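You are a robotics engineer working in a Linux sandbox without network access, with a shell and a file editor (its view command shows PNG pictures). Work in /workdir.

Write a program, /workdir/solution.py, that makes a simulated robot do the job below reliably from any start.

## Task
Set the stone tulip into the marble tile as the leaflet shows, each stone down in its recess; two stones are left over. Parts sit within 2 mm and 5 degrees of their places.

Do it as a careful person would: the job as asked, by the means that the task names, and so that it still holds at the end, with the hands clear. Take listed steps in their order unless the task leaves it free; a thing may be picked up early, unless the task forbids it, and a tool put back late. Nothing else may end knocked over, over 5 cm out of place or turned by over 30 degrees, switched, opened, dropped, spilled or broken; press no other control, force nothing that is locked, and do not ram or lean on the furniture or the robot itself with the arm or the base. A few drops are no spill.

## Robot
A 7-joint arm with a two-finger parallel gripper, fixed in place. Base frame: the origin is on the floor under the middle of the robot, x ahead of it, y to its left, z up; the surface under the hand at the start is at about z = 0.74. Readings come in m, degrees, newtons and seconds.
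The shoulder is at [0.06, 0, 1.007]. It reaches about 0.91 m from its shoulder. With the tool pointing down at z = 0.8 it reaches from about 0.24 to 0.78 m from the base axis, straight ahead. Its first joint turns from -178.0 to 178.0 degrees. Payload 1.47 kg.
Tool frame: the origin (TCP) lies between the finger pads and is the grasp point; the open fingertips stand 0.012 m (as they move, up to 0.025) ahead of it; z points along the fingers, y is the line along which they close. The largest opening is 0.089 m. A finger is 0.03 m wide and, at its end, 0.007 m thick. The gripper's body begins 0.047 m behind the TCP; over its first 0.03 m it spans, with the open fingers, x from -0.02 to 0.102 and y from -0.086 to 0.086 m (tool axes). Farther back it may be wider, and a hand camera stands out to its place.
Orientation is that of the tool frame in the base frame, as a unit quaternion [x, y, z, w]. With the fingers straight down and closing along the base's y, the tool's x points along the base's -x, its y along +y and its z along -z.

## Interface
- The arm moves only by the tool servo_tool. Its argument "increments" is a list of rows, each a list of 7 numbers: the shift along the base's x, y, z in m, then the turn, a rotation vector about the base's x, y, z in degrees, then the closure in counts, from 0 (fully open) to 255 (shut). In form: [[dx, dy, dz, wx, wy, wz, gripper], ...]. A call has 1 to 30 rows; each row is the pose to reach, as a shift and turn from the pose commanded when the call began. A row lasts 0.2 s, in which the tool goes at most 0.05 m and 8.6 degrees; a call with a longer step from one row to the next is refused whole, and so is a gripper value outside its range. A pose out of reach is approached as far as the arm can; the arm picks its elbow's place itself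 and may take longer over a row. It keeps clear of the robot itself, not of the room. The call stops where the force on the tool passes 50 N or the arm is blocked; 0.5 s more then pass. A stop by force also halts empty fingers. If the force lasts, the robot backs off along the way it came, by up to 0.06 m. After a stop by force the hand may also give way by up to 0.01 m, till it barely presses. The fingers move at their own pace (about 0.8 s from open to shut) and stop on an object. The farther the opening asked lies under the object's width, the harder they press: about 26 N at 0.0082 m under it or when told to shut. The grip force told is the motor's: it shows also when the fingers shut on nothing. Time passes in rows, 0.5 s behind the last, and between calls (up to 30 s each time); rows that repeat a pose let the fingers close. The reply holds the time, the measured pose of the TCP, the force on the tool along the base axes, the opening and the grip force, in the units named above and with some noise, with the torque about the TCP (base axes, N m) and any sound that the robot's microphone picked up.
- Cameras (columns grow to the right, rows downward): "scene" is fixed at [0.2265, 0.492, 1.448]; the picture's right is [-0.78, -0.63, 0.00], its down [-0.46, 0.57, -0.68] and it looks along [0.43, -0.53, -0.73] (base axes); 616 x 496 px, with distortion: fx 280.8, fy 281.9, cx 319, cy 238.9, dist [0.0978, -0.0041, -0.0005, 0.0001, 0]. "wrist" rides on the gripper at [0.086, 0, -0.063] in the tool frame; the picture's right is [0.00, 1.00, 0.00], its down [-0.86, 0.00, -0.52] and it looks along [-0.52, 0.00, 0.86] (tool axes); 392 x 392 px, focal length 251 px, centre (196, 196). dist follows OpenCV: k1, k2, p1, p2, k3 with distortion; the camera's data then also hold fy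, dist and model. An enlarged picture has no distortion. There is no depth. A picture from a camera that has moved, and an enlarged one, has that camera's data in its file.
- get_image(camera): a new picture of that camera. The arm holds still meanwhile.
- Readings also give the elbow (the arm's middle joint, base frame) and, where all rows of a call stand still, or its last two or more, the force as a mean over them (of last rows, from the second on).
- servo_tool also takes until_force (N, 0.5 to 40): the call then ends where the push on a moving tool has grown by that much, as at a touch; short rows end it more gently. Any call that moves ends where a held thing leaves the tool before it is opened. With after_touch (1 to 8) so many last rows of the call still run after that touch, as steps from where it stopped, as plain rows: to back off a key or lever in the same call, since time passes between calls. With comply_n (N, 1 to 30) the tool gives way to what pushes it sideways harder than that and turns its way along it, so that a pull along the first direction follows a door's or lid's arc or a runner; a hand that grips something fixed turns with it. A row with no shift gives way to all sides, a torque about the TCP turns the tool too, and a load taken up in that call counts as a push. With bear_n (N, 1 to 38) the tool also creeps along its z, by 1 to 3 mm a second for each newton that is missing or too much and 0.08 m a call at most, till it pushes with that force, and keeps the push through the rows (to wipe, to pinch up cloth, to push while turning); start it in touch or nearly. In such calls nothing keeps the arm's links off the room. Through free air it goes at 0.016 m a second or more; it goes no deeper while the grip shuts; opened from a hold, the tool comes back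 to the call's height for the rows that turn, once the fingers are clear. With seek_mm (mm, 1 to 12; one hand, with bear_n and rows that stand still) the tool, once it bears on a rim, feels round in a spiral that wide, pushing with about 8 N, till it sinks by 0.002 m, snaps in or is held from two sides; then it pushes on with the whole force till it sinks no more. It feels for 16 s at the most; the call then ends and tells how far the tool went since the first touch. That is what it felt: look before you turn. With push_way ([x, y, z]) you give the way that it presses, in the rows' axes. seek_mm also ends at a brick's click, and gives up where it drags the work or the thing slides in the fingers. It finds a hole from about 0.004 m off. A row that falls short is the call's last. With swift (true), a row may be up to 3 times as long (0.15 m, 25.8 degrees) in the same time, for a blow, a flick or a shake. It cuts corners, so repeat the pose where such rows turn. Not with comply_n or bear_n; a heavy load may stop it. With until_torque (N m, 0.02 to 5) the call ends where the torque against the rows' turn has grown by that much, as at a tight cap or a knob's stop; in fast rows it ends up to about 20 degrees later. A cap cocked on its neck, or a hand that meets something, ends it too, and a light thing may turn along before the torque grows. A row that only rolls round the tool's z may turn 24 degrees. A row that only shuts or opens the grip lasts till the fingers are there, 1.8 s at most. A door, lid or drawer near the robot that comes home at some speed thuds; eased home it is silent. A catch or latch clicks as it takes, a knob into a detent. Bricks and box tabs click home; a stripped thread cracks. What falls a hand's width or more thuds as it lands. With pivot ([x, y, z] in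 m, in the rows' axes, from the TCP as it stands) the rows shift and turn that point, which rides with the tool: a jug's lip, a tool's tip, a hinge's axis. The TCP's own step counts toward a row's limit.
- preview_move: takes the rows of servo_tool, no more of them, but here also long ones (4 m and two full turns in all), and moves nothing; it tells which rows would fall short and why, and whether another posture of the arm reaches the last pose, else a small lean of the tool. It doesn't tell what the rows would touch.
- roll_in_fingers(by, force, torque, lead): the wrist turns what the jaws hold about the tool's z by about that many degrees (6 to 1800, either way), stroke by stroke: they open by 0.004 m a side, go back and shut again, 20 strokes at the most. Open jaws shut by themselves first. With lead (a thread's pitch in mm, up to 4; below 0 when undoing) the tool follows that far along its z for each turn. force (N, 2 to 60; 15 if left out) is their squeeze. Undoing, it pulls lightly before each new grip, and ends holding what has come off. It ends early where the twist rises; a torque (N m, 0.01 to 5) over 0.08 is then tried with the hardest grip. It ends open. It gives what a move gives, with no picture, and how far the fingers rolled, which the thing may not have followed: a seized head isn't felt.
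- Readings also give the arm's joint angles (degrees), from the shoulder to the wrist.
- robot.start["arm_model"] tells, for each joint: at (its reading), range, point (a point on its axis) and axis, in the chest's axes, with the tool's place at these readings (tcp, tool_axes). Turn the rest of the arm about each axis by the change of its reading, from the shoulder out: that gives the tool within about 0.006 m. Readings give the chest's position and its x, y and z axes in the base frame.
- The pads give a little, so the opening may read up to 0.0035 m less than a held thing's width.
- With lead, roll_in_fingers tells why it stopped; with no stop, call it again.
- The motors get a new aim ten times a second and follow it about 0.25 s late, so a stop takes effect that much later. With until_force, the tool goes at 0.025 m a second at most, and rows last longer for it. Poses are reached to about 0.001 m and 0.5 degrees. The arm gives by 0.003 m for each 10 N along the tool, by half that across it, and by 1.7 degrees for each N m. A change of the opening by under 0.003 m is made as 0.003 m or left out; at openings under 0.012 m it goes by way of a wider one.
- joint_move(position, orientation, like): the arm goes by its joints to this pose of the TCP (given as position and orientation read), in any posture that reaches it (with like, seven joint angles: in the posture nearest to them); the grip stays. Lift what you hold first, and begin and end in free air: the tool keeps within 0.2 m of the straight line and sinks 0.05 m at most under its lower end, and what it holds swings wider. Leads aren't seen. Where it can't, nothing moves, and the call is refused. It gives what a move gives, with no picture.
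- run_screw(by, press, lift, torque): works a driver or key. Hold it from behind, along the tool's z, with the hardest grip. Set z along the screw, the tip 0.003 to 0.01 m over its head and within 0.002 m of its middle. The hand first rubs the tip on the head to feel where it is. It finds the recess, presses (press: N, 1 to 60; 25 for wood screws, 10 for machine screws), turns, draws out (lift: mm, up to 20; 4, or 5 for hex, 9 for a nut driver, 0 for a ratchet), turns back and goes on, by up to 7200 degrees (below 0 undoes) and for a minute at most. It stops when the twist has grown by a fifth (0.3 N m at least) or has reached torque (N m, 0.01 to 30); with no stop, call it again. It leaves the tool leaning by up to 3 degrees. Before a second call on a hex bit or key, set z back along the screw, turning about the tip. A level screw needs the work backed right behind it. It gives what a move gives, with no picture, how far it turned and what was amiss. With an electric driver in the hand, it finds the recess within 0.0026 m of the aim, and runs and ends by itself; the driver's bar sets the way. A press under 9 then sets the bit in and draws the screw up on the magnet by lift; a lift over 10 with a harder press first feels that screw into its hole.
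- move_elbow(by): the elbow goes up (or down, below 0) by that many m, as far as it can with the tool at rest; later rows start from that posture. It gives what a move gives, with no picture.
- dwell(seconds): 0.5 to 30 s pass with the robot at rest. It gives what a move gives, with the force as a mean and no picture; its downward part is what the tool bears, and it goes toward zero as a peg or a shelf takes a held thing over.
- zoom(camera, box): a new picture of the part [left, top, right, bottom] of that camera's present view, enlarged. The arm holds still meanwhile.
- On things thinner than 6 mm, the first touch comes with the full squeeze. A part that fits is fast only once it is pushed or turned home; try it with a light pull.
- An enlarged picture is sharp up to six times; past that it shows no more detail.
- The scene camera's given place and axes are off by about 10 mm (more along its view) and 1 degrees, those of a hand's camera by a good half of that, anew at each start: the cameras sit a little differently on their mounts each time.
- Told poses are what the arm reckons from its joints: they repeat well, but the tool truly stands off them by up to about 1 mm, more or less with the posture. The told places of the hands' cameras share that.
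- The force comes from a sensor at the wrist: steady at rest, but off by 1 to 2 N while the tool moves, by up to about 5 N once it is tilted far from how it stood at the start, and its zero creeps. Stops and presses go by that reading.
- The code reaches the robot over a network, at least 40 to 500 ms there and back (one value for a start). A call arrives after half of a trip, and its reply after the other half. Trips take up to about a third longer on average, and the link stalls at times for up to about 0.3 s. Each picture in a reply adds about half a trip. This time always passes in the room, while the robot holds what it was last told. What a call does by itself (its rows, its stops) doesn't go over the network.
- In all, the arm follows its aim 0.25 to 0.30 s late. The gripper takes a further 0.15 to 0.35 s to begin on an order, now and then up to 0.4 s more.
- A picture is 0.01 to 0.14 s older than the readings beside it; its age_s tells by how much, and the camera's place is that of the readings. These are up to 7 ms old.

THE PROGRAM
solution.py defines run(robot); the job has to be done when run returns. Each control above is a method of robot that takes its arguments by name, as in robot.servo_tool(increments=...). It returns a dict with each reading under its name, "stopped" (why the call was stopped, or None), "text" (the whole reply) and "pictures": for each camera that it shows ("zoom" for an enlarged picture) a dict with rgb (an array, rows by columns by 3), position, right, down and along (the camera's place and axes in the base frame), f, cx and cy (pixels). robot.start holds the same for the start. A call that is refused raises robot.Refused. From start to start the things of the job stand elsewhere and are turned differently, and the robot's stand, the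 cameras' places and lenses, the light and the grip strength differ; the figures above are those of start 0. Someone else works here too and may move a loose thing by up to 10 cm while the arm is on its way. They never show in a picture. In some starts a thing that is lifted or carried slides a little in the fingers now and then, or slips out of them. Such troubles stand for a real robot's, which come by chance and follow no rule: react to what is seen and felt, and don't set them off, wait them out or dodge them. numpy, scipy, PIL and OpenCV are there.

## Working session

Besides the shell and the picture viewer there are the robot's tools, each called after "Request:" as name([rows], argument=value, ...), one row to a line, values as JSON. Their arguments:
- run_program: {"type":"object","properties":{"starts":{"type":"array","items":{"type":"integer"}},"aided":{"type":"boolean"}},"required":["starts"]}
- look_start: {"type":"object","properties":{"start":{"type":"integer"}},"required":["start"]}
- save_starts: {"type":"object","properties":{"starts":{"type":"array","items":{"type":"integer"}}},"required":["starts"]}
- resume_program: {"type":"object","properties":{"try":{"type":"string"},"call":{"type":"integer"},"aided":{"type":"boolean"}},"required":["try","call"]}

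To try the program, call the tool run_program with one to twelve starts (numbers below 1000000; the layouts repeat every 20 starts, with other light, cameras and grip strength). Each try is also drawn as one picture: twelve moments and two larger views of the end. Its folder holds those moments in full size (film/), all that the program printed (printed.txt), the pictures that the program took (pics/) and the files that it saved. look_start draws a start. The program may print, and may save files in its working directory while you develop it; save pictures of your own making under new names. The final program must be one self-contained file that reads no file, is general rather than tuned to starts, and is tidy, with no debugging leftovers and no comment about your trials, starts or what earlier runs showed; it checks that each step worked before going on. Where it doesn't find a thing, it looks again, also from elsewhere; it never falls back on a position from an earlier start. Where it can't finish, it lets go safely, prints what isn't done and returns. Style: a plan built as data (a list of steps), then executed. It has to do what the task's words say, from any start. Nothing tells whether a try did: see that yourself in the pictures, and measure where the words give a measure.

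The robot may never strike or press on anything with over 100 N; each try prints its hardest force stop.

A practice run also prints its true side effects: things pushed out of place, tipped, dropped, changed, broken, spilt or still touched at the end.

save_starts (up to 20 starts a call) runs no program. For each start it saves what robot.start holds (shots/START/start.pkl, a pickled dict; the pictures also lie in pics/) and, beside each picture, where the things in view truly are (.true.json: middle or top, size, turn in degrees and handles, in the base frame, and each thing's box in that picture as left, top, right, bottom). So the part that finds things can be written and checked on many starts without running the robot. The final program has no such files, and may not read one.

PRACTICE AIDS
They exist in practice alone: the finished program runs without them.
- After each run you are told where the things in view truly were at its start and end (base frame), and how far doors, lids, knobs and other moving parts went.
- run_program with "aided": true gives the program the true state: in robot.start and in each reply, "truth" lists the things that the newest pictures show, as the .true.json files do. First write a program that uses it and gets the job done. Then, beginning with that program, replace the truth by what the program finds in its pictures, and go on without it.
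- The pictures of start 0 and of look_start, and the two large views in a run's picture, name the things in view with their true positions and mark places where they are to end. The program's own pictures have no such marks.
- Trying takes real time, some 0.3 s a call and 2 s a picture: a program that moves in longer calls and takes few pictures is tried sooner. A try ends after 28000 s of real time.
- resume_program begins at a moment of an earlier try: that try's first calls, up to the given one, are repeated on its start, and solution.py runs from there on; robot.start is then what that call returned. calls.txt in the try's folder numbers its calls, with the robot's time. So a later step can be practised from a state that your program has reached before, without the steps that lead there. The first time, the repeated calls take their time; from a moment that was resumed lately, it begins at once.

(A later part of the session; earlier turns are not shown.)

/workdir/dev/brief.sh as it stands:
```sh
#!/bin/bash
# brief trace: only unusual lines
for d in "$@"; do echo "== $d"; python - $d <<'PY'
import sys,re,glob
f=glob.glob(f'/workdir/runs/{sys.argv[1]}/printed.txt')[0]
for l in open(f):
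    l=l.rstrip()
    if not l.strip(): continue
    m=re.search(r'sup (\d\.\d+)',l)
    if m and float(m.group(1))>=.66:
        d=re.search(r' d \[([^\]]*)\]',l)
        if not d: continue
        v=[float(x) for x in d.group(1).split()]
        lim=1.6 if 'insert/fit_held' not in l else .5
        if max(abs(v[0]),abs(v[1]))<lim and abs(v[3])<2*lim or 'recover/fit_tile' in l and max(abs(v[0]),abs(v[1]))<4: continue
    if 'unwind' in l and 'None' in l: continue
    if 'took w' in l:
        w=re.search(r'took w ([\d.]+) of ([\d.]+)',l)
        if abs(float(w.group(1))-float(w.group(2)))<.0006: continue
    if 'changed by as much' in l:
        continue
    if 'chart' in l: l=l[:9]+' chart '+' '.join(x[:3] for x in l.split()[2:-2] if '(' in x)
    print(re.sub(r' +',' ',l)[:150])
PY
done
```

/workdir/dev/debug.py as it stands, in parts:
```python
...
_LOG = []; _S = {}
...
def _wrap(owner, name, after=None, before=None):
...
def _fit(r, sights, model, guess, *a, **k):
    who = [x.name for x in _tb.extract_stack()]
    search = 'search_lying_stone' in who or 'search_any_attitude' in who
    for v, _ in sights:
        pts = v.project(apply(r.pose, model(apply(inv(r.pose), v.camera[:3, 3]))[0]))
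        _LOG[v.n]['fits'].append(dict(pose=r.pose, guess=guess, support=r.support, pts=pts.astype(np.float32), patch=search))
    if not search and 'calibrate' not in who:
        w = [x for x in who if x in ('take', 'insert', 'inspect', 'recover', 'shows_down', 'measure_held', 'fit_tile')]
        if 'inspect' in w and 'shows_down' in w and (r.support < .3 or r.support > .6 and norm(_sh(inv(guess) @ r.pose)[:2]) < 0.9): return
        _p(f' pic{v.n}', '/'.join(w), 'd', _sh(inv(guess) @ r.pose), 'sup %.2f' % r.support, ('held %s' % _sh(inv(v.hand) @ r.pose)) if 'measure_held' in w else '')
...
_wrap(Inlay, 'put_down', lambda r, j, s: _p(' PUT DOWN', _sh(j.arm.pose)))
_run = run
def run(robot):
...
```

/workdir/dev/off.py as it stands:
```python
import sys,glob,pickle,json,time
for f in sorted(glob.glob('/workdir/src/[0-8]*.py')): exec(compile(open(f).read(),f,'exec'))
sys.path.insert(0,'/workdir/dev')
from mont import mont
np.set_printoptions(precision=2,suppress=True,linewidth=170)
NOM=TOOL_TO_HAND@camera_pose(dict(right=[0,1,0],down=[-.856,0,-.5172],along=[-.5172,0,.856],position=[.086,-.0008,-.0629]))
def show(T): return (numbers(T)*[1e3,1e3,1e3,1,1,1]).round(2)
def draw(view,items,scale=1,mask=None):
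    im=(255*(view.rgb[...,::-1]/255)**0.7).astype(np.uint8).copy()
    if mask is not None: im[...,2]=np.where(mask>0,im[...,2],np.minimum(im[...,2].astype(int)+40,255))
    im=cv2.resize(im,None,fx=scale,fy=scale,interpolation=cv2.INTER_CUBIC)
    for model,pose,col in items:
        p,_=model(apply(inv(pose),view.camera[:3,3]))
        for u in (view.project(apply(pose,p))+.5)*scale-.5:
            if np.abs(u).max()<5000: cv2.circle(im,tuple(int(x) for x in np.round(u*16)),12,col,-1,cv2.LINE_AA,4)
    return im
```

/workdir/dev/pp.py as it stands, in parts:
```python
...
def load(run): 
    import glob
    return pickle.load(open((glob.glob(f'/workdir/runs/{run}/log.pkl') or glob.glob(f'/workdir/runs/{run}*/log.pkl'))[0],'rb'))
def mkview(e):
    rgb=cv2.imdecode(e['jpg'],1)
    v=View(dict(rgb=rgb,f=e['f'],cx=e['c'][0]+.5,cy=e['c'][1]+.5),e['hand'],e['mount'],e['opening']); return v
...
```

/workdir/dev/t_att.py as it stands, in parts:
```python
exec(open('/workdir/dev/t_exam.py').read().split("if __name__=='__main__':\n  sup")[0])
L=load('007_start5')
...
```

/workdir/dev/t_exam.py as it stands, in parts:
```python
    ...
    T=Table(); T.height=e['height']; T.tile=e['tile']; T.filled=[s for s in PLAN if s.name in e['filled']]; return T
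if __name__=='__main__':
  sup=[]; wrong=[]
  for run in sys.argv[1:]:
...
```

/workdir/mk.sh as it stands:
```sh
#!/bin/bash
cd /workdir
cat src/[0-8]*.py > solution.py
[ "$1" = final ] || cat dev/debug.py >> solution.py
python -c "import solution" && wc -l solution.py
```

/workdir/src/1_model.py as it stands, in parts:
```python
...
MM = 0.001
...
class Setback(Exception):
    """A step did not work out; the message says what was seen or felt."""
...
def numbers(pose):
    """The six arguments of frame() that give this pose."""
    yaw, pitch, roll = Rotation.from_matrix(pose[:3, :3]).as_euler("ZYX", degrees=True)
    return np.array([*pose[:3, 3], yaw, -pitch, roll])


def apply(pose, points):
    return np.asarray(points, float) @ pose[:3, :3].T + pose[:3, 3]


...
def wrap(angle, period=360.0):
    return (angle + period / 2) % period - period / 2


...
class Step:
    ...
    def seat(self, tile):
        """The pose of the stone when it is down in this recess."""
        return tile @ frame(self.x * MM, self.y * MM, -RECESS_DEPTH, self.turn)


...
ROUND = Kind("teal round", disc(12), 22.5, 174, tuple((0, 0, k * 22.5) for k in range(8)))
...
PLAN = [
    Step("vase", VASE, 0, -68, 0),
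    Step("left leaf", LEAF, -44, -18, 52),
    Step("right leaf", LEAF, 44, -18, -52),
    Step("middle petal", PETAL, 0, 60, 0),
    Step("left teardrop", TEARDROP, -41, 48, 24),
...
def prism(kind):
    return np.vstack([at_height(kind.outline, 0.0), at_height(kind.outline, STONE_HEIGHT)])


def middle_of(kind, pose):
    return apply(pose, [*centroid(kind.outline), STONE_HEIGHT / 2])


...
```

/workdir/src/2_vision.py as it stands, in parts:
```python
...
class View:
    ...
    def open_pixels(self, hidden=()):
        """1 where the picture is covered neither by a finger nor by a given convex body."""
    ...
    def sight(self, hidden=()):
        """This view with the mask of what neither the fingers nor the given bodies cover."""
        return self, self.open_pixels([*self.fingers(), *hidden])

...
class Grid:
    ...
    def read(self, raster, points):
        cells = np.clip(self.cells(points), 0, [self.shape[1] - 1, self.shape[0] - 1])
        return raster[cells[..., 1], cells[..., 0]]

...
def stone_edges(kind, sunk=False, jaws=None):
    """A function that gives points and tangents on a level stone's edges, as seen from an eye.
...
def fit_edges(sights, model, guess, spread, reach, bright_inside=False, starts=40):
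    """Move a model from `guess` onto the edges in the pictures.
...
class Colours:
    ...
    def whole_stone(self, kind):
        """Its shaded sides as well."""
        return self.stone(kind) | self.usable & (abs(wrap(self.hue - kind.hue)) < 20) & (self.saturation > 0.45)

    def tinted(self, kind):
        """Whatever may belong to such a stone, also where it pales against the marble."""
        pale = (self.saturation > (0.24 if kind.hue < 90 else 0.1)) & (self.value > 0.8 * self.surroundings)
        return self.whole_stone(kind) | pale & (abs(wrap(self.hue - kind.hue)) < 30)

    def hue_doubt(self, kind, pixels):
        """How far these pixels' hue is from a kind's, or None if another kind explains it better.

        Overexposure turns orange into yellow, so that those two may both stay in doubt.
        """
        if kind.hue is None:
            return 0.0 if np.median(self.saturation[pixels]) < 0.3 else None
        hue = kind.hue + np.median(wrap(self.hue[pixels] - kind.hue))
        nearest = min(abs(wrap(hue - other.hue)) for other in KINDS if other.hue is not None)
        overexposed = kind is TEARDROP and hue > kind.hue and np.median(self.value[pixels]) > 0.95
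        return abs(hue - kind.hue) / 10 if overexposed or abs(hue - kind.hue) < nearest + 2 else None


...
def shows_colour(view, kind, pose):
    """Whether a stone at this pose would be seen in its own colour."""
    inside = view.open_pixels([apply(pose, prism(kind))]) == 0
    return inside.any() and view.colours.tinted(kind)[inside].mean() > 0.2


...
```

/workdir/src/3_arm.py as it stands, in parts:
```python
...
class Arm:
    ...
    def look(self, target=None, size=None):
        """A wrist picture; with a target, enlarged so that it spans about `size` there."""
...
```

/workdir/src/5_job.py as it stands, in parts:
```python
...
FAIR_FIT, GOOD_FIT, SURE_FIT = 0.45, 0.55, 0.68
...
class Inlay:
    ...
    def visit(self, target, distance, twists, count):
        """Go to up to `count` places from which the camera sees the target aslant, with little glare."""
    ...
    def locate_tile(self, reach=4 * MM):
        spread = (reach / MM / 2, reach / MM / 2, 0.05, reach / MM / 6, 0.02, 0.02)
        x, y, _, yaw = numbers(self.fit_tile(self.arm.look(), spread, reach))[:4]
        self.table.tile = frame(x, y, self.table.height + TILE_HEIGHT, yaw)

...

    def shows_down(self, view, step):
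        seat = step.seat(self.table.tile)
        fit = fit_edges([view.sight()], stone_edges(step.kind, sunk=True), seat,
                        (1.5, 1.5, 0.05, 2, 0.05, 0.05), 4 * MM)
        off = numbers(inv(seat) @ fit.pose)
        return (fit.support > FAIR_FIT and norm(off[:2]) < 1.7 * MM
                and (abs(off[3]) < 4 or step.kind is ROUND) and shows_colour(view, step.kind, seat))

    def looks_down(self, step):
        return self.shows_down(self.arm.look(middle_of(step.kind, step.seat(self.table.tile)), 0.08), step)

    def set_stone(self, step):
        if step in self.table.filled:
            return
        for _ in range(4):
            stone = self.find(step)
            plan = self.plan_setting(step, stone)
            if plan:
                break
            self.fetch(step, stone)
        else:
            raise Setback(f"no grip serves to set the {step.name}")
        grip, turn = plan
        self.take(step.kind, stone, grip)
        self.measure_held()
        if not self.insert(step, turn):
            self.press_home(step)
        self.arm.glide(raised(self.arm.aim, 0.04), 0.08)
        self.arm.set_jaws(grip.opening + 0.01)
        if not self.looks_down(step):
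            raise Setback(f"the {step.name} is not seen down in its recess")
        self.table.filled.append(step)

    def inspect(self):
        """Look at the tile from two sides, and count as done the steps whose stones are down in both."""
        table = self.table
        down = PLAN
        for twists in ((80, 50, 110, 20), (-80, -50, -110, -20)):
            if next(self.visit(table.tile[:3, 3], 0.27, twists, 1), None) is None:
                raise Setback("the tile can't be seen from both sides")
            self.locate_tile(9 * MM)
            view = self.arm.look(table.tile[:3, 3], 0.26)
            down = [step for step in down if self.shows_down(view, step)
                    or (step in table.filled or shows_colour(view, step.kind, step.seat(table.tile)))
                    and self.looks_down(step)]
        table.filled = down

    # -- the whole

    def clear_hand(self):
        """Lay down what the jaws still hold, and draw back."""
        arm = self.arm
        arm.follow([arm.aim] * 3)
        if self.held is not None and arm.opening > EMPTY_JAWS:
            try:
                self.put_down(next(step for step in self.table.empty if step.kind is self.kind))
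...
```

Request:
run_program(starts=[5,11,2])

```text
start 5: the program ran to its end; ended at 807 s after 367 calls; force stops 0; side effects: none; picture: runs/008_start5/film.png
truly, at the start (base frame, m): marble tile middle [0.589, 0.26, 0.749], turned -1.0 degrees; blue vase stone middle [0.459, 0.404, 0.746], turned 17.0 degrees; green leaf stone middle [0.622, 0.097, 0.746], turned 45.0 degrees; green leaf stone middle [0.535, 0.489, 0.746], turned 46.0 degrees; red petal stone middle [0.893, 0.025, 0.746], turned -161.0 degrees; orange teardrop stone middle [0.657, 0.466, 0.747], turned 61.0 degrees; orange teardrop stone middle [0.441, 0.012, 0.747], turned 110.0 degrees; teal round stone middle [0.741, 0.044, 0.746], turned 131.0 degrees; teal round stone middle [0.366, 0.544, 0.746], turned 68.0 degrees; purple square stone middle [0.627, 0.416, 0.746], turned 77.0 degrees; purple square stone middle [0.436, 0.167, 0.746], turned 38.0 degrees
truly, at the end (base frame, m): marble tile middle [0.589, 0.26, 0.749], turned -1.0 degrees; blue vase stone middle [0.588, 0.192, 0.759], turned -1.0 degrees; green leaf stone middle [0.544, 0.243, 0.759], turned 51.0 degrees; green leaf stone middle [0.633, 0.241, 0.759], turned -53.0 degrees; red petal stone middle [0.59, 0.32, 0.759], turned 179.0 degrees; orange teardrop stone middle [0.549, 0.309, 0.76], turned 23.0 degrees; orange teardrop stone middle [0.63, 0.307, 0.76], turned -25.0 degrees; teal round stone middle [0.681, 0.305, 0.759], turned 157.0 degrees; teal round stone middle [0.499, 0.307, 0.759], turned 44.0 degrees; purple square stone middle [0.672, 0.195, 0.759], turned 44.0 degrees; purple square stone middle [0.504, 0.197, 0.759], turned 44.0 degrees; black round stone middle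 [0.625, 0.02, 0.746], turned -90.0 degrees; leaflet middle [0.937, 0.319, 0.873], turned -104.0 degrees; yellow petal stone middle [0.72, 0.58, 0.746], turned -75.0 degrees

start 11: the program ran to its end; ended at 1042 s after 589 calls; force stops 0; side effects: none; picture: runs/008_start11/film.png
truly, at the start (base frame, m): marble tile middle [0.635, 0.304, 0.749], turned -93.0 degrees; blue vase stone middle [0.39, 0.472, 0.746], turned -12.0 degrees; green leaf stone middle [0.544, 0.129, 0.746], turned -89.0 degrees; green leaf stone middle [0.606, 0.592, 0.746], turned -176.0 degrees; red petal stone middle [0.711, -0.006, 0.746], turned 92.0 degrees; orange teardrop stone middle [0.746, 0.511, 0.747], turned -70.0 degrees; orange teardrop stone middle [0.548, 0.038, 0.747], turned -129.0 degrees; teal round stone middle [0.651, 0.113, 0.746], turned 135.0 degrees; teal round stone middle [0.471, 0.557, 0.746], turned -106.0 degrees; purple square stone middle [0.656, 0.476, 0.746], turned 57.0 degrees; purple square stone middle [0.465, 0.173, 0.746], turned 174.0 degrees; black round stone middle [0.625, 0.02, 0.746], turned -90.0 degrees
truly, at the end (base frame, m): marble tile middle [0.635, 0.304, 0.749], turned -93.0 degrees; blue vase stone middle [0.568, 0.308, 0.759], turned -93.0 degrees; green leaf stone middle [0.62, 0.349, 0.759], turned -41.0 degrees; green leaf stone middle [0.615, 0.261, 0.759], turned -145.0 degrees; red petal stone middle [0.695, 0.301, 0.759], turned 87.0 degrees; orange teardrop stone middle [0.685, 0.342, 0.76], turned -69.0 degrees; orange teardrop stone middle [0.681, 0.261, 0.76], turned -117.0 degrees; teal round stone middle [0.676, 0.211, 0.759], turned 133.0 degrees; teal round stone middle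 [0.686, 0.392, 0.759], turned -115.0 degrees; purple square stone middle [0.576, 0.391, 0.759], turned 42.0 degrees; purple square stone middle [0.567, 0.223, 0.759], turned -138.0 degrees; black round stone middle [0.625, 0.02, 0.746], turned -90.0 degrees; yellow petal stone middle [0.72, 0.58, 0.746], turned -75.0 degrees

start 2: the program ran to its end; ended at 654 s after 328 calls; force stops 0; side effects: none; picture: runs/008_start2/film.png
truly, at the start (base frame, m): marble tile middle [0.515, 0.27, 0.749], turned -101.0 degrees; blue vase stone middle [0.513, 0.563, 0.746], turned -104.0 degrees; green leaf stone middle [0.636, 0.078, 0.746], turned -85.0 degrees; green leaf stone middle [0.598, 0.641, 0.746], turned 60.0 degrees; red petal stone middle [0.722, -0.037, 0.746], turned 44.0 degrees; orange teardrop stone middle [0.668, 0.404, 0.747], turned -178.0 degrees; orange teardrop stone middle [0.459, 0.064, 0.747], turned -148.0 degrees; teal round stone middle [0.707, 0.069, 0.746], turned 133.0 degrees; teal round stone middle [0.348, 0.526, 0.746], turned 39.0 degrees; purple square stone middle [0.698, 0.483, 0.746], turned -68.0 degrees; purple square stone middle [0.557, 0.08, 0.746], turned 164.0 degrees; black round stone middle [0.625, 0.02, 0.746], turned -90.0 degrees
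truly, at the end (base frame, m): marble tile middle [0.515, 0.27, 0.749], turned -101.0 degrees; blue vase stone middle [0.448, 0.284, 0.759], turned -101.0 degrees; green leaf stone middle [0.506, 0.317, 0.759], turned -49.0 degrees; green leaf stone middle [0.488, 0.231, 0.759], turned 27.0 degrees; red petal stone middle [0.573, 0.258, 0.759], turned 79.0 degrees; orange teardrop stone middle [0.57, 0.301, 0.76], turned -78.0 degrees; orange teardrop stone middle [0.554, 0.22, 0.76], turned -125.0 degrees; teal round stone middle [0.542, 0.172, 0.759], turned 169.0 degrees; teal round stone middle [0.578, 0.35, 0.759], turned 11.0 degrees; purple square stone middle [0.468, 0.366, 0.759], turned -56.0 degrees; purple square stone middle [0.435, 0.2, 0.759], turned -145.0 degrees; black round stone middle [0.625, 0.02, 0.746], turned -90.0 degrees; leaflet middle [0.863, 0.19, 0.873], turned -89.0 degrees; yellow petal stone middle [0.72, 0.58, 0.746], turned -75.0 degrees
```

```bash
cd /workdir && ls runs/008_start5; dev/brief.sh 008_start5 008_start11 008_start2 | head -150
```

```text
calls.txt
film
film.png
log.pkl
pics
printed.txt
solution.py
== 008_start5
[ 20.0] chart blu gre ora gre tea ora tea red pur red yel pur ora bla bla bla bla bla
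[ 52.5] calib 6 [ 2.46 -5.56 -6.38 -0.41 -0.14 0.16] [588.67 261.15 757.64 -0.7 -0. 0. ] misfit 0.64 None
[ 68.9] calib 6 [ 2.46 -5.16 -7.3 -0.41 -0.14 0.16] [588.65 261.11 758.65 -0.7 -0. 0. ] misfit 0.65 0.7587218181818182
[ 68.9] chart blu gre ora tea gre ora tea red pur red yel pur ora bla bla bla bla bla
[ 68.9] STEP vase
[ 93.5] stop stopped in row 7: the held thing left the tool; the commanded pose is err [-0.3 0.7 -0.3] F [0.1, -0.1, 0.0] w 0.0 [31.3, 30.6, 16.0, 103
Setback: the move was stopped in row 7: the held thing left the tool; the commanded pose is now the measured one.
[ 97.3] PERCH [31.4, 30.6, 16.0, 103.5, -10.7, 47.6, 34.9]
[ 123.6] chart blu gre ora gre tea ora tea red pur pur red yel bla
[ 130.9] pic24 recover/inspect/shows_down d [-1.26 6.52 -0.02 -0.06 -0. 0.01] sup 0.83
[ 130.9] pic24 recover/inspect/shows_down d [ 3.94 2.51 0. 0.14 -0.01 -0. ] sup 0.78
[ 130.9] pic24 recover/inspect/shows_down d [-5.51 0.64 -0. 0.12 0. -0. ] sup 0.92
[ 130.9] pic24 recover/inspect/shows_down d [-1.39 1.99 0. 0.25 0. -0. ] sup 0.88
[ 130.9] pic24 recover/inspect/shows_down d [ 1.1 2.2 0. 0.06 -0. -0. ] sup 0.83
[ 130.9] pic24 recover/inspect/shows_down d [-3.64 1.11 -0. -0.09 0. 0. ] sup 0.91
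[ 130.9] pic24 recover/inspect/shows_down d [ 2.03 2.55 0. -0.16 -0. -0. ] sup 0.90
[ 130.9] pic24 recover/inspect/shows_down d [-4.55 2.38 -0. 0.14 -0. 0. ] sup 0.94
[ 130.9] pic24 recover/inspect/shows_down d [-1.06 3.45 -0. -0.41 0. -0. ] sup 0.33
[ 140.3] inspected 0 ['vase', 'left leaf', 'right leaf']
[ 140.3] chart blu gre ora gre tea ora tea red pur pur red yel bla
[ 140.3] STEP vase
[ 182.6] STEP left leaf
[ 222.7] STEP right leaf
[ 268.1] STEP middle petal
[ 275.6] FETCH r 0.833
[ 291.3] took w 0.024 of 0.0477 grip [-7.18 -3.58 28.3 26.35 49.99 0.05] pitch 50 r 0.833 q [-23.4, 90.6, 60.6, 38.2, -21.1, 35.8, -62.3]
[ 304.9] PUT DOWN [650.8 -67.9 768.7 37.04 49.94 -0.28]
[ 351.9] STEP left teardrop
[ 359.9] FETCH r 0.757
[ 390.6] PUT DOWN [405.1 467.6 771.8 -8.29 25.16 -0.27]
[ 421.2] stop stopped in row 9: the held thing left the tool; the commanded pose is err [-47.9 54. -0.5] F [-0.4, -0.2, -0.2] w 0.0 [74.3, 37.6, -41.5
Setback: the move was stopped in row 9: the held thing left the tool; the commanded pose is now the measured one.
[ 425.0] PERCH [74.4, 37.6, -41.6, 102.1, 31.0, 52.4, 67.8]
[ 454.3] chart ora ora tea tea red pur yel pur bla
[ 461.6] pic65 recover/inspect/fit_tile d [ 0.89 1.77 -0.02 -0.7 -0. 0. ] sup 0.87
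[ 461.6] pic66 recover/inspect/shows_down d [ 0.09 0.69 -0. -0.14 -0. 0. ] sup 0.58
[ 461.6] pic66 recover/inspect/shows_down d [ 1.05 2.03 0.01 -0.21 -0. -0. ] sup 0.81
[ 461.6] pic66 recover/inspect/shows_down d [-3.6 1.11 -0. -0.06 -0. -0. ] sup 0.89
[ 461.6] pic66 recover/inspect/shows_down d [ 2.16 2.51 0. -0.16 -0. -0. ] sup 0.92
[ 461.6] pic66 recover/inspect/shows_down d [-4.74 2.33 -0.01 0.25 -0. 0. ] sup 0.97
[ 461.6] pic66 recover/inspect/shows_down d [ 2.83 3.44 -0. 1.39 -0. -0. ] sup 0.40
[ 461.6] pic66 recover/inspect/shows_down d [ 1.43 1.83 -0. 0.68 -0. -0. ] sup 0.36
[ 471.0] inspected 4 ['left teardrop', 'right teardrop', 'left round']
[ 471.0] chart ora ora tea tea red pur yel pur bla
[ 471.0] STEP left teardrop
[ 477.1] FETCH r 0.565
[ 506.8] PUT DOWN [396.6 370.5 771.6 147.91 24.74 0.03]
[ 553.8] STEP right teardrop
[ 597.1] STEP left round
[ 644.4] STEP right round
[ 691.6] STEP left square
[ 725.5] PRESS_HOME
[ 739.1] STEP right square
[ 776.6] PRESS_HOME
[ 796.8] pic108 inspect/shows_down d [ 0.18 0.39 -0. 0.08 -0. 0. ] sup 0.59
[ 796.8] pic108 inspect/shows_down d [ 0.17 -0.87 -0.01 -0.12 0. 0.01] sup 0.58
[ 796.8] pic108 inspect/shows_down d [ 0.4 -0.14 -0. -0.43 0. 0. ] sup 0.57
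[ 806.2] inspected 10 []
All ten stones are down in their recesses.
TILE [588.75 261.14 758.65 -0.69 -0. 0. ] pictures 111 cpu 14
== 008_start11
[ 16.4] chart blu gre gre red ora ora tea tea pur yel pur bla
[ 44.9] calib 6 [-1.04 -0.38 6.75 0.11 0.01 -0.36] [635.19 304.54 758.42 -92.82 -0. 0. ] misfit 0.63 None
[ 55.9] calib 6 [-1.04 -0.26 6.46 0.1 0.01 -0.36] [635.18 304.53 758.73 -92.82 -0. 0. ] misfit 0.62 0.7587545454545455
[ 55.9] chart blu gre gre ora red ora tea tea yel pur pur bla
[ 55.9] STEP vase
[ 93.6] STEP left leaf
[ 127.8] STEP right leaf
[ 133.2] FETCH r 0.806
[ 148.3] stop stopped in row 5: the held thing left the tool; the commanded pose is err [ 0.1 0. -0.2] F [-0.4, 0.1, 0.7] w 0.0 [19.4, 81.1, 57.7, 44.
Setback: the move was stopped in row 5: the held thing left the tool; the commanded pose is now the measured one.
[ 151.4] PERCH [19.4, 81.2, 57.7, 44.8, -27.0, 46.0, -54.6]
[ 177.4] chart gre red ora ora tea tea yel pur pur yel yel bla bla bla
[ 184.4] pic34 recover/inspect/fit_tile d [-2.42 -0.67 -0. -0.83 -0. -0. ] sup 0.91
[ 184.4] pic35 recover/inspect/shows_down d [-2.83 -4.9 -0. 0.05 0. 0. ] sup 0.90
[ 184.4] pic35 recover/inspect/shows_down d [-4.12 -3.61 -0.01 0.39 -0. -0. ] sup 0.94
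[ 184.4] pic35 recover/inspect/shows_down d [-3.78 -1.58 -0.01 -0.3 -0. -0. ] sup 0.92
[ 184.4] pic35 recover/inspect/shows_down d [-3.81 -4.9 -0.01 0.05 -0. -0. ] sup 0.88
[ 184.4] pic35 recover/inspect/shows_down d [-0.83 -3.15 -0. 0.2 -0. -0. ] sup 0.93
[ 184.4] pic35 recover/inspect/shows_down d [-2.11 5.66 -0.01 -0.68 0. 0. ] sup 0.45
[ 192.5] inspected 2 ['right leaf', 'middle petal', 'left teardrop']
[ 192.5] chart gre red ora ora tea tea yel pur pur yel yel bla bla bla
[ 192.5] STEP right leaf
[ 199.6] FETCH r 0.806
[ 224.6] PUT DOWN [461.5 443.5 772.3 90.64 35.23 0.14]
[ 259.3] PRESS_HOME
[ 271.4] STEP middle petal
[ 309.9] STEP left teardrop
[ 316.7] FETCH r 0.856
[ 342.1] PUT DOWN [455.4 442.2 771.6 31.24 39.96 0. ]
[ 379.7] STEP right teardrop
[ 418.1] STEP left round
[ 440.7] stop stopped in row 6: the held thing left the tool; the commanded pose is err [-161.1 123.2 -0. ] F [-0.4, -0.1, -0.4] w 0.0 [25.7, 54.1, 34
Setback: the move was stopped in row 6: the held thing left the tool; the commanded pose is now the measured one.
[ 444.0] PERCH [25.9, 54.1, 34.5, 72.1, -33.3, 55.1, 14.8]
[ 466.6] chart tea tea yel pur pur bla
[ 472.6] pic77 recover/inspect/shows_down d [-0.69 -3.18 -0. -0.27 -0. -0. ] sup 0.94
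[ 472.6] pic77 recover/inspect/shows_down d [-7.03 -3.2 -0.01 0.06 -0.01 -0. ] sup 0.92
[ 472.6] pic77 recover/inspect/shows_down d [-0.16 1.11 0.01 -1.35 0. -0. ] sup 0.59
[ 472.6] pic77 recover/inspect/shows_down d [-2.05 5.27 -0.01 -0.46 0. 0. ] sup 0.46
[ 480.8] inspected 6 ['left round', 'right round', 'left square']
[ 480.8] chart tea tea yel pur pur bla
[ 480.8] STEP left round
[ 515.9] STEP right round
[ 546.0] PRESS_HOME
[ 558.0] STEP left square
[ 594.3] STEP right square
[ 635.1] pic105 inspect/shows_down d [ 0.58 -1.06 -0. -1.24 -0. 0. ] sup 0.64
[ 643.4] inspected 9 ['left square']
[ 645.1] PERCH [22.7, 40.6, 2.5, 63.6, -1.6, 75.6, 77.1]
[ 666.0] chart yel pur bla bla bla
[ 681.2] inspected 9 ['left square']
[ 681.2] chart yel pur bla bla bla
[ 681.2] STEP vase
[ 681.2] STEP left leaf
[ 681.2] STEP right leaf
[ 681.2] STEP middle petal
[ 681.2] STEP left teardrop
[ 681.2] STEP right teardrop
[ 681.2] STEP left round
[ 681.2] STEP right round
[ 681.2] STEP left square
[ 699.1] pic120 ATTITUDE purple square [570.11 397.75 765.78 128.94 -70.61 176.59] SUP 0.57
Setback: no purple square stone was found.
[ 701.2] PERCH [39.2, 38.0, -5.0, 77.0, 3.4, 65.2, 87.0]
[ 720.0] chart yel pur bla bla
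[ 726.2] pic131 recover/inspect/shows_down d [ 0.73 -0.27 -0. -0.72 -0.01 0.01] sup 0.56
[ 734.3] inspected 9 ['left square']
[ 734.3] chart yel pur bla bla
[ 734.3] STEP left square
[ 752.3] pic134 ATTITUDE purple square [578.18 388.37 761.85 -58.15 72.91 11.49] SUP 0.50
Setback: no purple square stone was found.
[ 754.4] PERCH [39.6, 37.4, -4.7, 78.1, 3.3, 64.6, 86.9]
[ 775.3] chart yel bla
[ 782.2] pic144 recover/inspect/fit_tile d [-1.6 0.38 -0. -0.8 -0. -0. ] sup 0.87
[ 782.2] pic145 recover/inspect/shows_down d [ 0.66 -0.2 -0.01 -0.83 -0.01 0.01] sup 0.59
[ 790.5] inspected 9 ['left square']
[ 790.5] chart yel bla
[ 790.5] STEP left square
Setback: no purple square stone was found.
[ 792.5] PERCH [27.3, 41.0, -5.5, 63.1, 4.0, 76.0, 74.2]
[ 812.9] chart yel pur bla bla
[ 819.1] pic156 recover/inspect/shows_down d [ 1.11 -0.31 -0.01 0.01 -0.01 0. ] sup 0.64
[ 827.1] inspected 9 ['left square']
[ 827.1] chart yel pur bla bla
[ 827.1] STEP left square
[ 845.0] pic159 ATTITUDE purple square [578.57 388.83 761.73 -49.33 72.81 1.83] SUP 0.52
Setback: no purple square stone was found.
[ 847.0] PERCH [39.8, 37.3, -4.8, 78.2, 3.4, 64.5, 86.8]
```

```bash
cd /workdir && grep -n -A16 "635.1\] *pic104\|STEP right square" runs/008_start11/printed.txt | sed -n 1,32p | cut -c1-170; dev/brief.sh 008_start11 | tail -12;  dev/brief.sh 008_start2 | grep -v "recover/inspect/shows"; python dev/pp.py 008_start11 1 104 105 106 107 108 109 118 119 120 121 131 132
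```

```text
185:[ 594.3] STEP right square
186-[ 599.7]  pic98 lying purple square [465.65 173.85 740.41  83.82  -0.     0.  ] sup 0.86
187-[ 604.2]  pic99 take d [-0.31 -0.16 -0.19  0.34  0.   -0.02] sup 0.82 
188-[ 612.6]  took w 0.022 of 0.0220 grip [  0.    0.   30.8 -90.   -0.    0. ] pitch 0 r 0.441 q [8.0, 15.7, 14.6, 134.8, -7.7, 30.2, 34.8]
189-[ 612.6]  pic100 measure_held d [-0.01  0.46 -0.02  0.06  0.18  0.09] sup 0.91 held [ -0.4    0.12 -31.2   90.18   0.18   0.07]
190-[ 612.6]  pic100 measure_held d [-0.04  0.41 -0.    0.14  0.    0.01] sup 0.91 held [ -0.35   0.09 -31.18  90.26   0.    -0.01]
191-[ 617.4]  pic101 insert/fit_tile d [-0.1  -0.03 -0.02  0.2  -0.    0.  ] sup 0.87 
192-[ 617.4]  pic102 insert/measure_held d [-0.01  0.02 -0.04  0.02 -0.04 -0.04] sup 0.95 held [ -0.37   0.08 -31.23  90.27  -0.04  -0.05]
193-[ 617.4]  pic102 insert/measure_held d [-0.   -0.01 -0.01  0.   -0.   -0.  ] sup 0.95 held [ -0.35   0.08 -31.19  90.26  -0.    -0.02]
194-[ 623.5]   stop stopped in row 18: the force on the tool changed by as much as was ask err [-0.3  0.2  9.5] F [0.3, -0.4, 0.7] w 0.022 
195-[ 629.1]  pic103 shows_down d [-0.27  0.42 -0.   -0.12 -0.    0.01] sup 0.83 
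196:[ 635.1]  pic104 inspect/fit_tile d [ 0.07 -0.26  0.   -0.21 -0.    0.  ] sup 0.95 
197-[ 635.1]  pic105 inspect/shows_down d [ 0.33  1.32 -0.01  0.25 -0.01 -0.  ] sup 0.73 
198-[ 635.1]  pic105 inspect/shows_down d [ 0.58 -1.06 -0.   -1.24 -0.    0.  ] sup 0.64 
199-[ 643.4]  pic107 inspect/fit_tile d [ 0.43  0.41  0.    0.01 -0.    0.  ] sup 0.95 
200-[ 643.4]  inspected 9 ['left square']
201-[ 645.1]  PERCH [22.7, 40.6, 2.5, 63.6, -1.6, 75.6, 77.1]
202-[ 652.6]   unwind [-23.6, -34.1, -0.4, 153.3, -1.5, 12.9, 1.5] None
203-[ 654.8]   unwind [0.6, -34.2, 0.4, 153.6, 0.2, 12.4, 0.2] None
204-[ 656.3]   unwind [25.1, -34.1, 1.1, 153.3, 0.7, 13.0, -0.4] None
205-[ 657.8]   unwind [49.8, -34.1, 1.4, 153.3, 1.3, 13.1, -0.6] None
206-[ 659.8]   unwind [41.5, 0.6, -2.5, 112.6, -0.1, 43.0, -0.2] None
207-[ 662.0]   unwind [27.7, 0.6, -13.4, 112.6, -0.1, 42.9, 0.3] None
208-[ 664.5]   unwind [13.5, 0.4, -24.6, 113.0, 0.7, 42.5, -0.7] None
209-[ 666.0]   unwind [0.3, 17.0, -0.1, 101.3, -0.2, 61.7, 0.4] None
210-[ 666.0] chart yel(0.716,0.579;0.9) pur(0.575,0.383;1.9) bla(0.623,0.024;0.0) bla(0.948,-0.228;0.4) bla(1.006,-0.104;1.1) leaflet 0.28
211-[ 673.0]  pic116 recover/inspect/fit_tile d [-0.61  1.03  0.01 -0.85  0.    0.  ] sup 0.87 
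212-[ 673.0]  pic117 recover/inspect/shows_down d [ 0.48  1.2  -0.01  0.27 -0.01 -0.  ] sup 0.74 
Setback: no purple square stone was found.
[ 981.2] PERCH [27.7, 41.2, -6.0, 62.8, 4.2, 76.4, 73.9]
[1001.1] chart yel pur bla bla
[1007.6] pic207 recover/inspect/shows_down d [ 0.6 0.56 -0.01 0.46 -0.01 0.01] sup 0.57
[1015.8] inspected 9 ['left square']
[1015.8] chart yel pur bla bla
[1015.8] STEP left square
[1033.7] pic210 ATTITUDE purple square [578.25 388.47 761.7 -58.57 73.15 11.75] SUP 0.51
Setback: no purple square stone was found.
[1035.8] PERCH [39.5, 37.3, -4.3, 78.3, 3.0, 64.4, 87.2]
Not done: left square.
TILE [635.16 304.75 758.73 -92.8 -0. 0. ] pictures 213 cpu 34
== 008_start2
[ 16.4] chart tea blu tea ora gre ora gre red pur pur yel bla bla bla
[ 46.5] calib 6 [ 0.57 -4.69 -3.2 0.01 -0.18 0.35] [ 514.07 270.54 758.39 -101.32 -0. 0. ] misfit 0.45 None
[ 57.9] calib 6 [ 0.57 -4.51 -3.61 0.01 -0.18 0.35] [ 514.06 270.53 758.84 -101.32 -0. 0. ] misfit 0.44 0.7588654545454545
[ 57.9] chart tea blu tea ora gre ora red pur gre pur yel bla bla bla
[ 57.9] STEP vase
[ 99.9] STEP left leaf
[ 137.5] STEP right leaf
[ 143.1] FETCH r 0.836
[ 168.1] PUT DOWN [412.7 485.7 769.3 63.77 34.97 0.04]
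[ 207.9] STEP middle petal
[ 215.5] FETCH r 0.662
[ 245.0] PUT DOWN [ 637. -61.4 765.8 -106.1 -0.07 -0.09]
[ 285.0] STEP left teardrop
[ 292.1] FETCH r 0.730
[ 321.1] PUT DOWN [411.1 488.2 770.2 110.19 9.9 0.05]
[ 363.9] STEP right teardrop
[ 402.6] STEP left round
[ 441.3] STEP right round
[ 450.3] PERCH [-45.3, 30.6, 48.2, 124.6, -152.0, 18.6, 131.3]
[ 488.9] STEP left square
[ 497.9] FETCH r 0.800
[ 517.0] stop stopped in row 15: the held thing left the tool; the commanded pose is err [22.5 0.3 -0.4] F [0.2, 0.7, 0.4] w 0.0 [30.1, 30.9, 22.7, 11
Setback: the move was stopped in row 15: the held thing left the tool; the commanded pose is now the measured one.
[ 520.3] PERCH [30.0, 31.0, 22.8, 112.6, -52.5, 20.9, 58.8]
[ 544.5] chart pur pur yel bla bla bla
[ 559.5] inspected 8 ['left square', 'right square']
[ 559.5] chart pur pur yel bla bla bla
[ 559.5] STEP left square
[ 594.6] STEP right square
[ 626.7] PRESS_HOME
[ 645.2] pic94 inspect/shows_down d [-0.2 -0.12 -0. 0.95 -0. 0. ] sup 0.58
[ 653.6] pic96 inspect/shows_down d [-0.35 1.88 0. 0.65 -0. -0. ] sup 0.76
[ 653.6] inspected 10 []
All ten stones are down in their recesses.
TILE [ 514.32 270.76 758.84 -101.31 -0. 0. ] pictures 98 cpu 11
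```

View /workdir/v/pp.png

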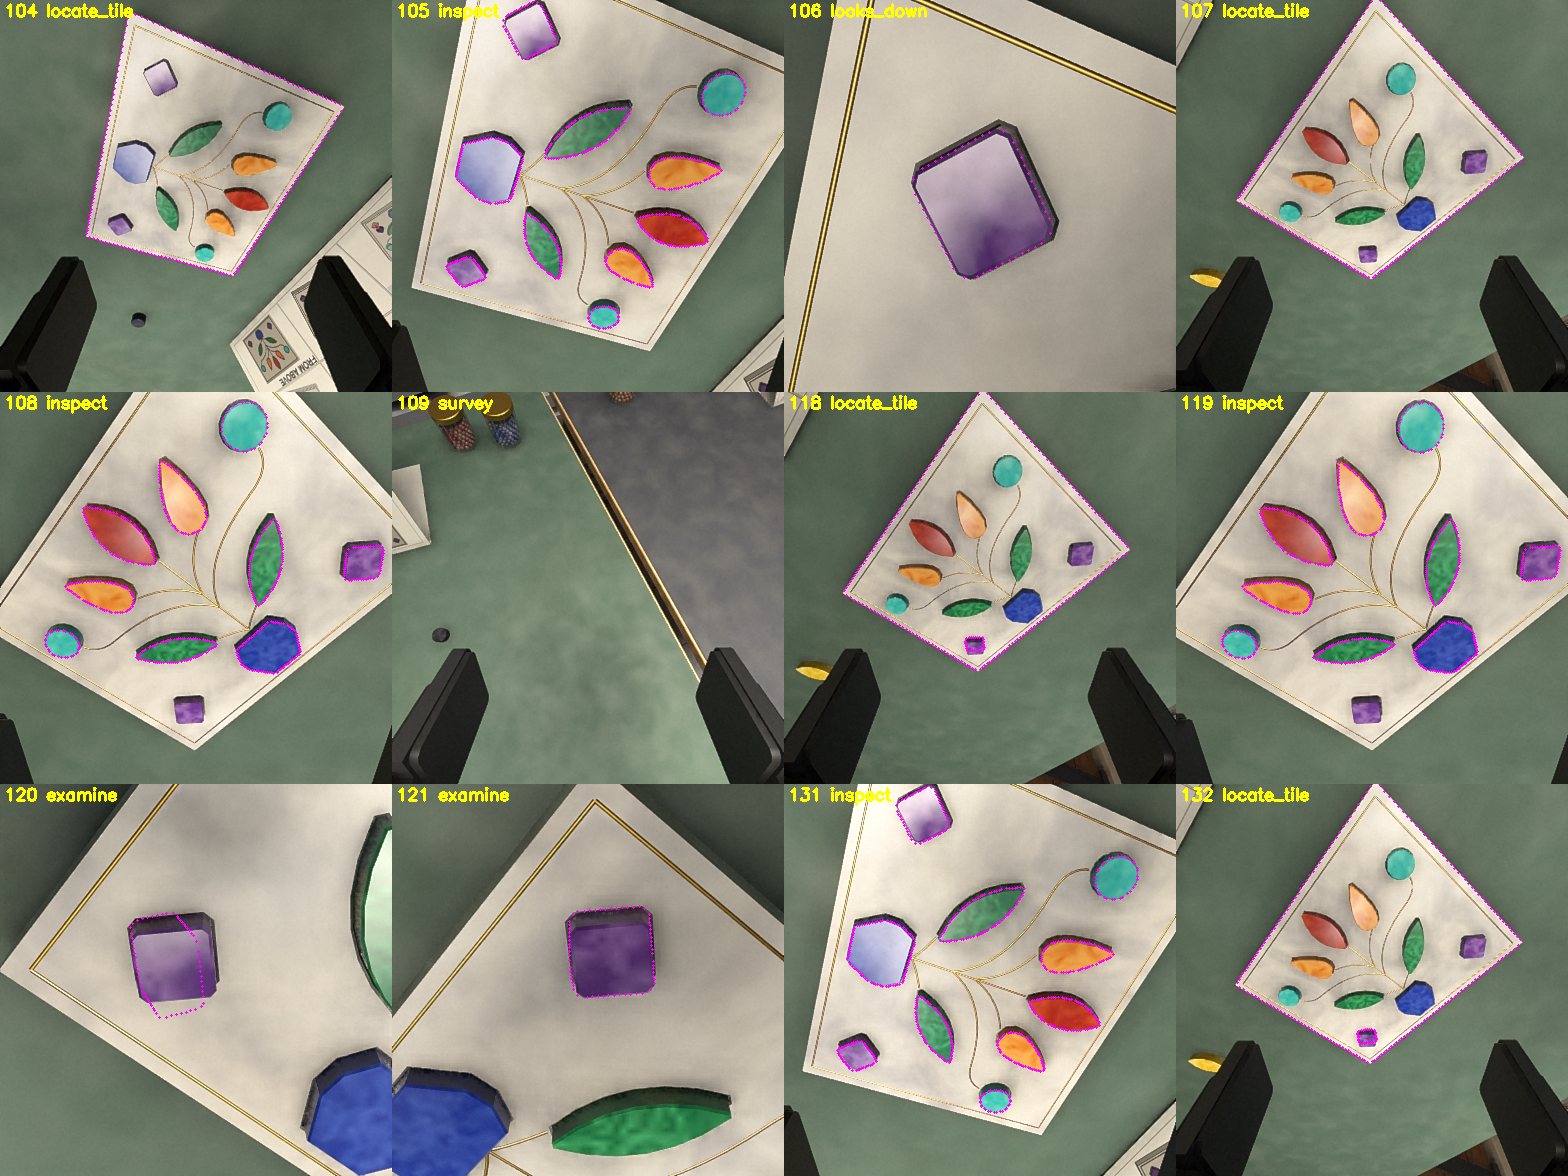

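```bash
cd /workdir && cat > dev/t_col.py <<'EOF'
exec(open('/workdir/dev/t_exam.py').read().split("if __name__=='__main__':\n  sup")[0])
L=load('008_start11')
for n in (105,106,108,117,119):
    e=L[n]; v=mkview(e); st=PLAN[8]; seat=st.seat(e['tile'])
    ins=v.open_pixels([apply(seat,prism(st.kind))])==0
    c=v.colours
    print(n,c.tinted(st.kind)[ins].mean(),np.percentile(c.hue[ins],[10,50,90]),np.percentile(c.saturation[ins],[10,50,90]),np.percentile(c.value[ins],[10,50,90]),np.median(c.surroundings[ins]))
# shares for filled and empty steps in all inspect views
import glob
A={True:[],False:[]}
for run in ('008_start11','008_start5','008_start2'):
    L=load(run)
    for n,e in enumerate(L):
        if e['who']!='inspect': continue
        v=mkview(e); c=v.colours
        for st in PLAN:
            ins=v.open_pixels([apply(st.seat(e['tile']),prism(st.kind))])==0
            new=(abs(wrap(c.hue-st.kind.hue))<30)&(c.saturation>(0.24 if st.kind.hue<90 else .12))&(c.value>.4*c.surroundings)
            A[st.name in e['filled'] or run=='008_start11' and n>100].append((c.tinted(st.kind)[ins].mean(),new[ins].mean(),PLAN.index(st)))
for k,a in A.items():
    a=np.array(a); print(k,len(a))
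    for i in range(10):
        b=a[a[:,2]==i]
        if len(b): print('  ',PLAN[i].name,np.percentile(b[:,0],[0,50,100]),np.percentile(b[:,1],[0,50,100]))
EOF
python dev/t_col.py
```

```text
105 0.10551470588235294 [ 35.92 295.89 333.96] [0.07 0.12 0.3 ] [0.41 0.75 0.93] 0.8745098039215686
106 0.18782951152893348 [ 38.92 295.18 328.38] [0.09 0.14 0.4 ] [0.31 0.55 0.76] 0.7098039215686275
108 0.38288288288288286 [ 33.48 281.09 299.87] [0.12 0.23 0.5 ] [0.32 0.68 0.92] 0.7411764705882353
117 0.11369509043927649 [ 36.23 289.25 330.26] [0.08 0.13 0.37] [0.43 0.73 0.94] 0.8901960784313725
119 0.3884297520661157 [ 34.12 280.85 301.03] [0.12 0.23 0.5 ] [0.32 0.67 0.9 ] 0.7215686274509804
True 260
   vase [0.54 0.63 0.73] [0.47 0.65 0.79]
   left leaf [0.21 0.46 0.6 ] [0.46 0.55 0.64]
   right leaf [0.39 0.46 0.58] [0.47 0.61 0.66]
   middle petal [0.66 0.7  0.76] [0.63 0.73 0.81]
   left teardrop [0.65 0.7  0.74] [0.67 0.71 0.79]
   right teardrop [0.64 0.72 0.79] [0.64 0.72 0.82]
   left round [0.53 0.6  0.65] [0.54 0.62 0.69]
   right round [0.46 0.59 0.71] [0.45 0.62 0.76]
   left square [0.09 0.3  0.43] [0.32 0.45 0.52]
   right square [0.29 0.31 0.54] [0.43 0.5  0.74]
False 60
   vase [0. 0. 0.] [0. 0. 0.]
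   left leaf [0. 0. 0.] [0. 0. 0.]
   right leaf [0. 0. 0.] [0. 0. 0.]
   middle petal [0. 0. 0.] [0.42 0.48 0.59]
   left teardrop [0.   0.   0.01] [0.4  0.45 0.47]
   right teardrop [0.   0.   0.01] [0.38 0.42 0.46]
   left round [0. 0. 0.] [0. 0. 0.]
   right round [0. 0. 0.] [0. 0. 0.]
   left square [0. 0. 0.] [0. 0. 0.]
   right square [0. 0. 0.] [0. 0. 0.]
```

```bash
cd /workdir && python - <<'EOF'
s=open('src/2_vision.py').read()
old=s[s.index("        pale = (self.saturation > (0.24"):s.index("    def hue_doubt")]
new='''        saturation, value = (0.24, 0.8) if kind.hue < 90 else (0.1, 0.4)
        pale = (self.saturation > saturation) & (self.value > value * self.surroundings)
        return self.whole_stone(kind) | pale & (abs(wrap(self.hue - kind.hue)) < 30)

'''
s=s.replace(old,new).replace("tinted(kind)[inside].mean() > 0.2","tinted(kind)[inside].mean() > 0.12")
open('src/2_vision.py','w').write(s)

s=open('src/5_job.py').read()
old=s[s.index("    def shows_down"):s.index("    def set_stone")]
new='''    def shows_down(self, view, step):
        """Whether the picture has the edges of a stone's top where they are when it is down."""
        seat = step.seat(self.table.tile)
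        fit = fit_edges([view.sight()], stone_edges(step.kind, sunk=True), seat,
                        (1.5, 1.5, 0.05, 2, 0.05, 0.05), 4 * MM)
        off = numbers(inv(seat) @ fit.pose)
        return fit.support > FAIR_FIT and norm(off[:2]) < 1.7 * MM and (abs(off[3]) < 4 or step.kind is ROUND)

    def close_up(self, step):
        return self.arm.look(middle_of(step.kind, step.seat(self.table.tile)), 0.08)

'''
s=s.replace(old,new)
s=s.replace('''        if not self.looks_down(step):
            raise''','''        view = self.close_up(step)
        if not (self.shows_down(view, step) and shows_colour(view, step.kind, step.seat(self.table.tile))):
            raise''')
old=s[s.index("        down = PLAN\n"):s.index("    # -- the whole")]
new='''        down, coloured = PLAN, set()
        for twists in ((80, 50, 110, 20), (-80, -50, -110, -20)):
            if next(self.visit(table.tile[:3, 3], 0.27, twists, 1), None) is None:
                raise Setback("the tile can't be seen from both sides")
            self.locate_tile(9 * MM)
            view = self.arm.look(table.tile[:3, 3], 0.26)
            coloured |= {step for step in PLAN if shows_colour(view, step.kind, step.seat(table.tile))}
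            down = [step for step in down if self.shows_down(view, step)
                    or (step in coloured or step in table.filled) and self.shows_down(self.close_up(step), step)]
        table.filled = [step for step in down if step in coloured]

'''
s=s.replace(old,new)
open('src/5_job.py','w').write(s)
s=open('dev/debug.py').read()
s=s.replace("if 'inspect' in w and 'shows_down' in w and (r.support < .3 or","if 'inspect' in w and 'shows_down' in w and (_S.get('step') is not None and _S['step'].name not in _LOG[v.n]['filled'] or")
s=s.replace("_run = run","_wrap(Inlay, 'shows_down', before=lambda j, v, s: _S.update(step=s))\n_run = run")
open('dev/debug.py','w').write(s)
EOF
./mk.sh
```

```text
1474 solution.py
```

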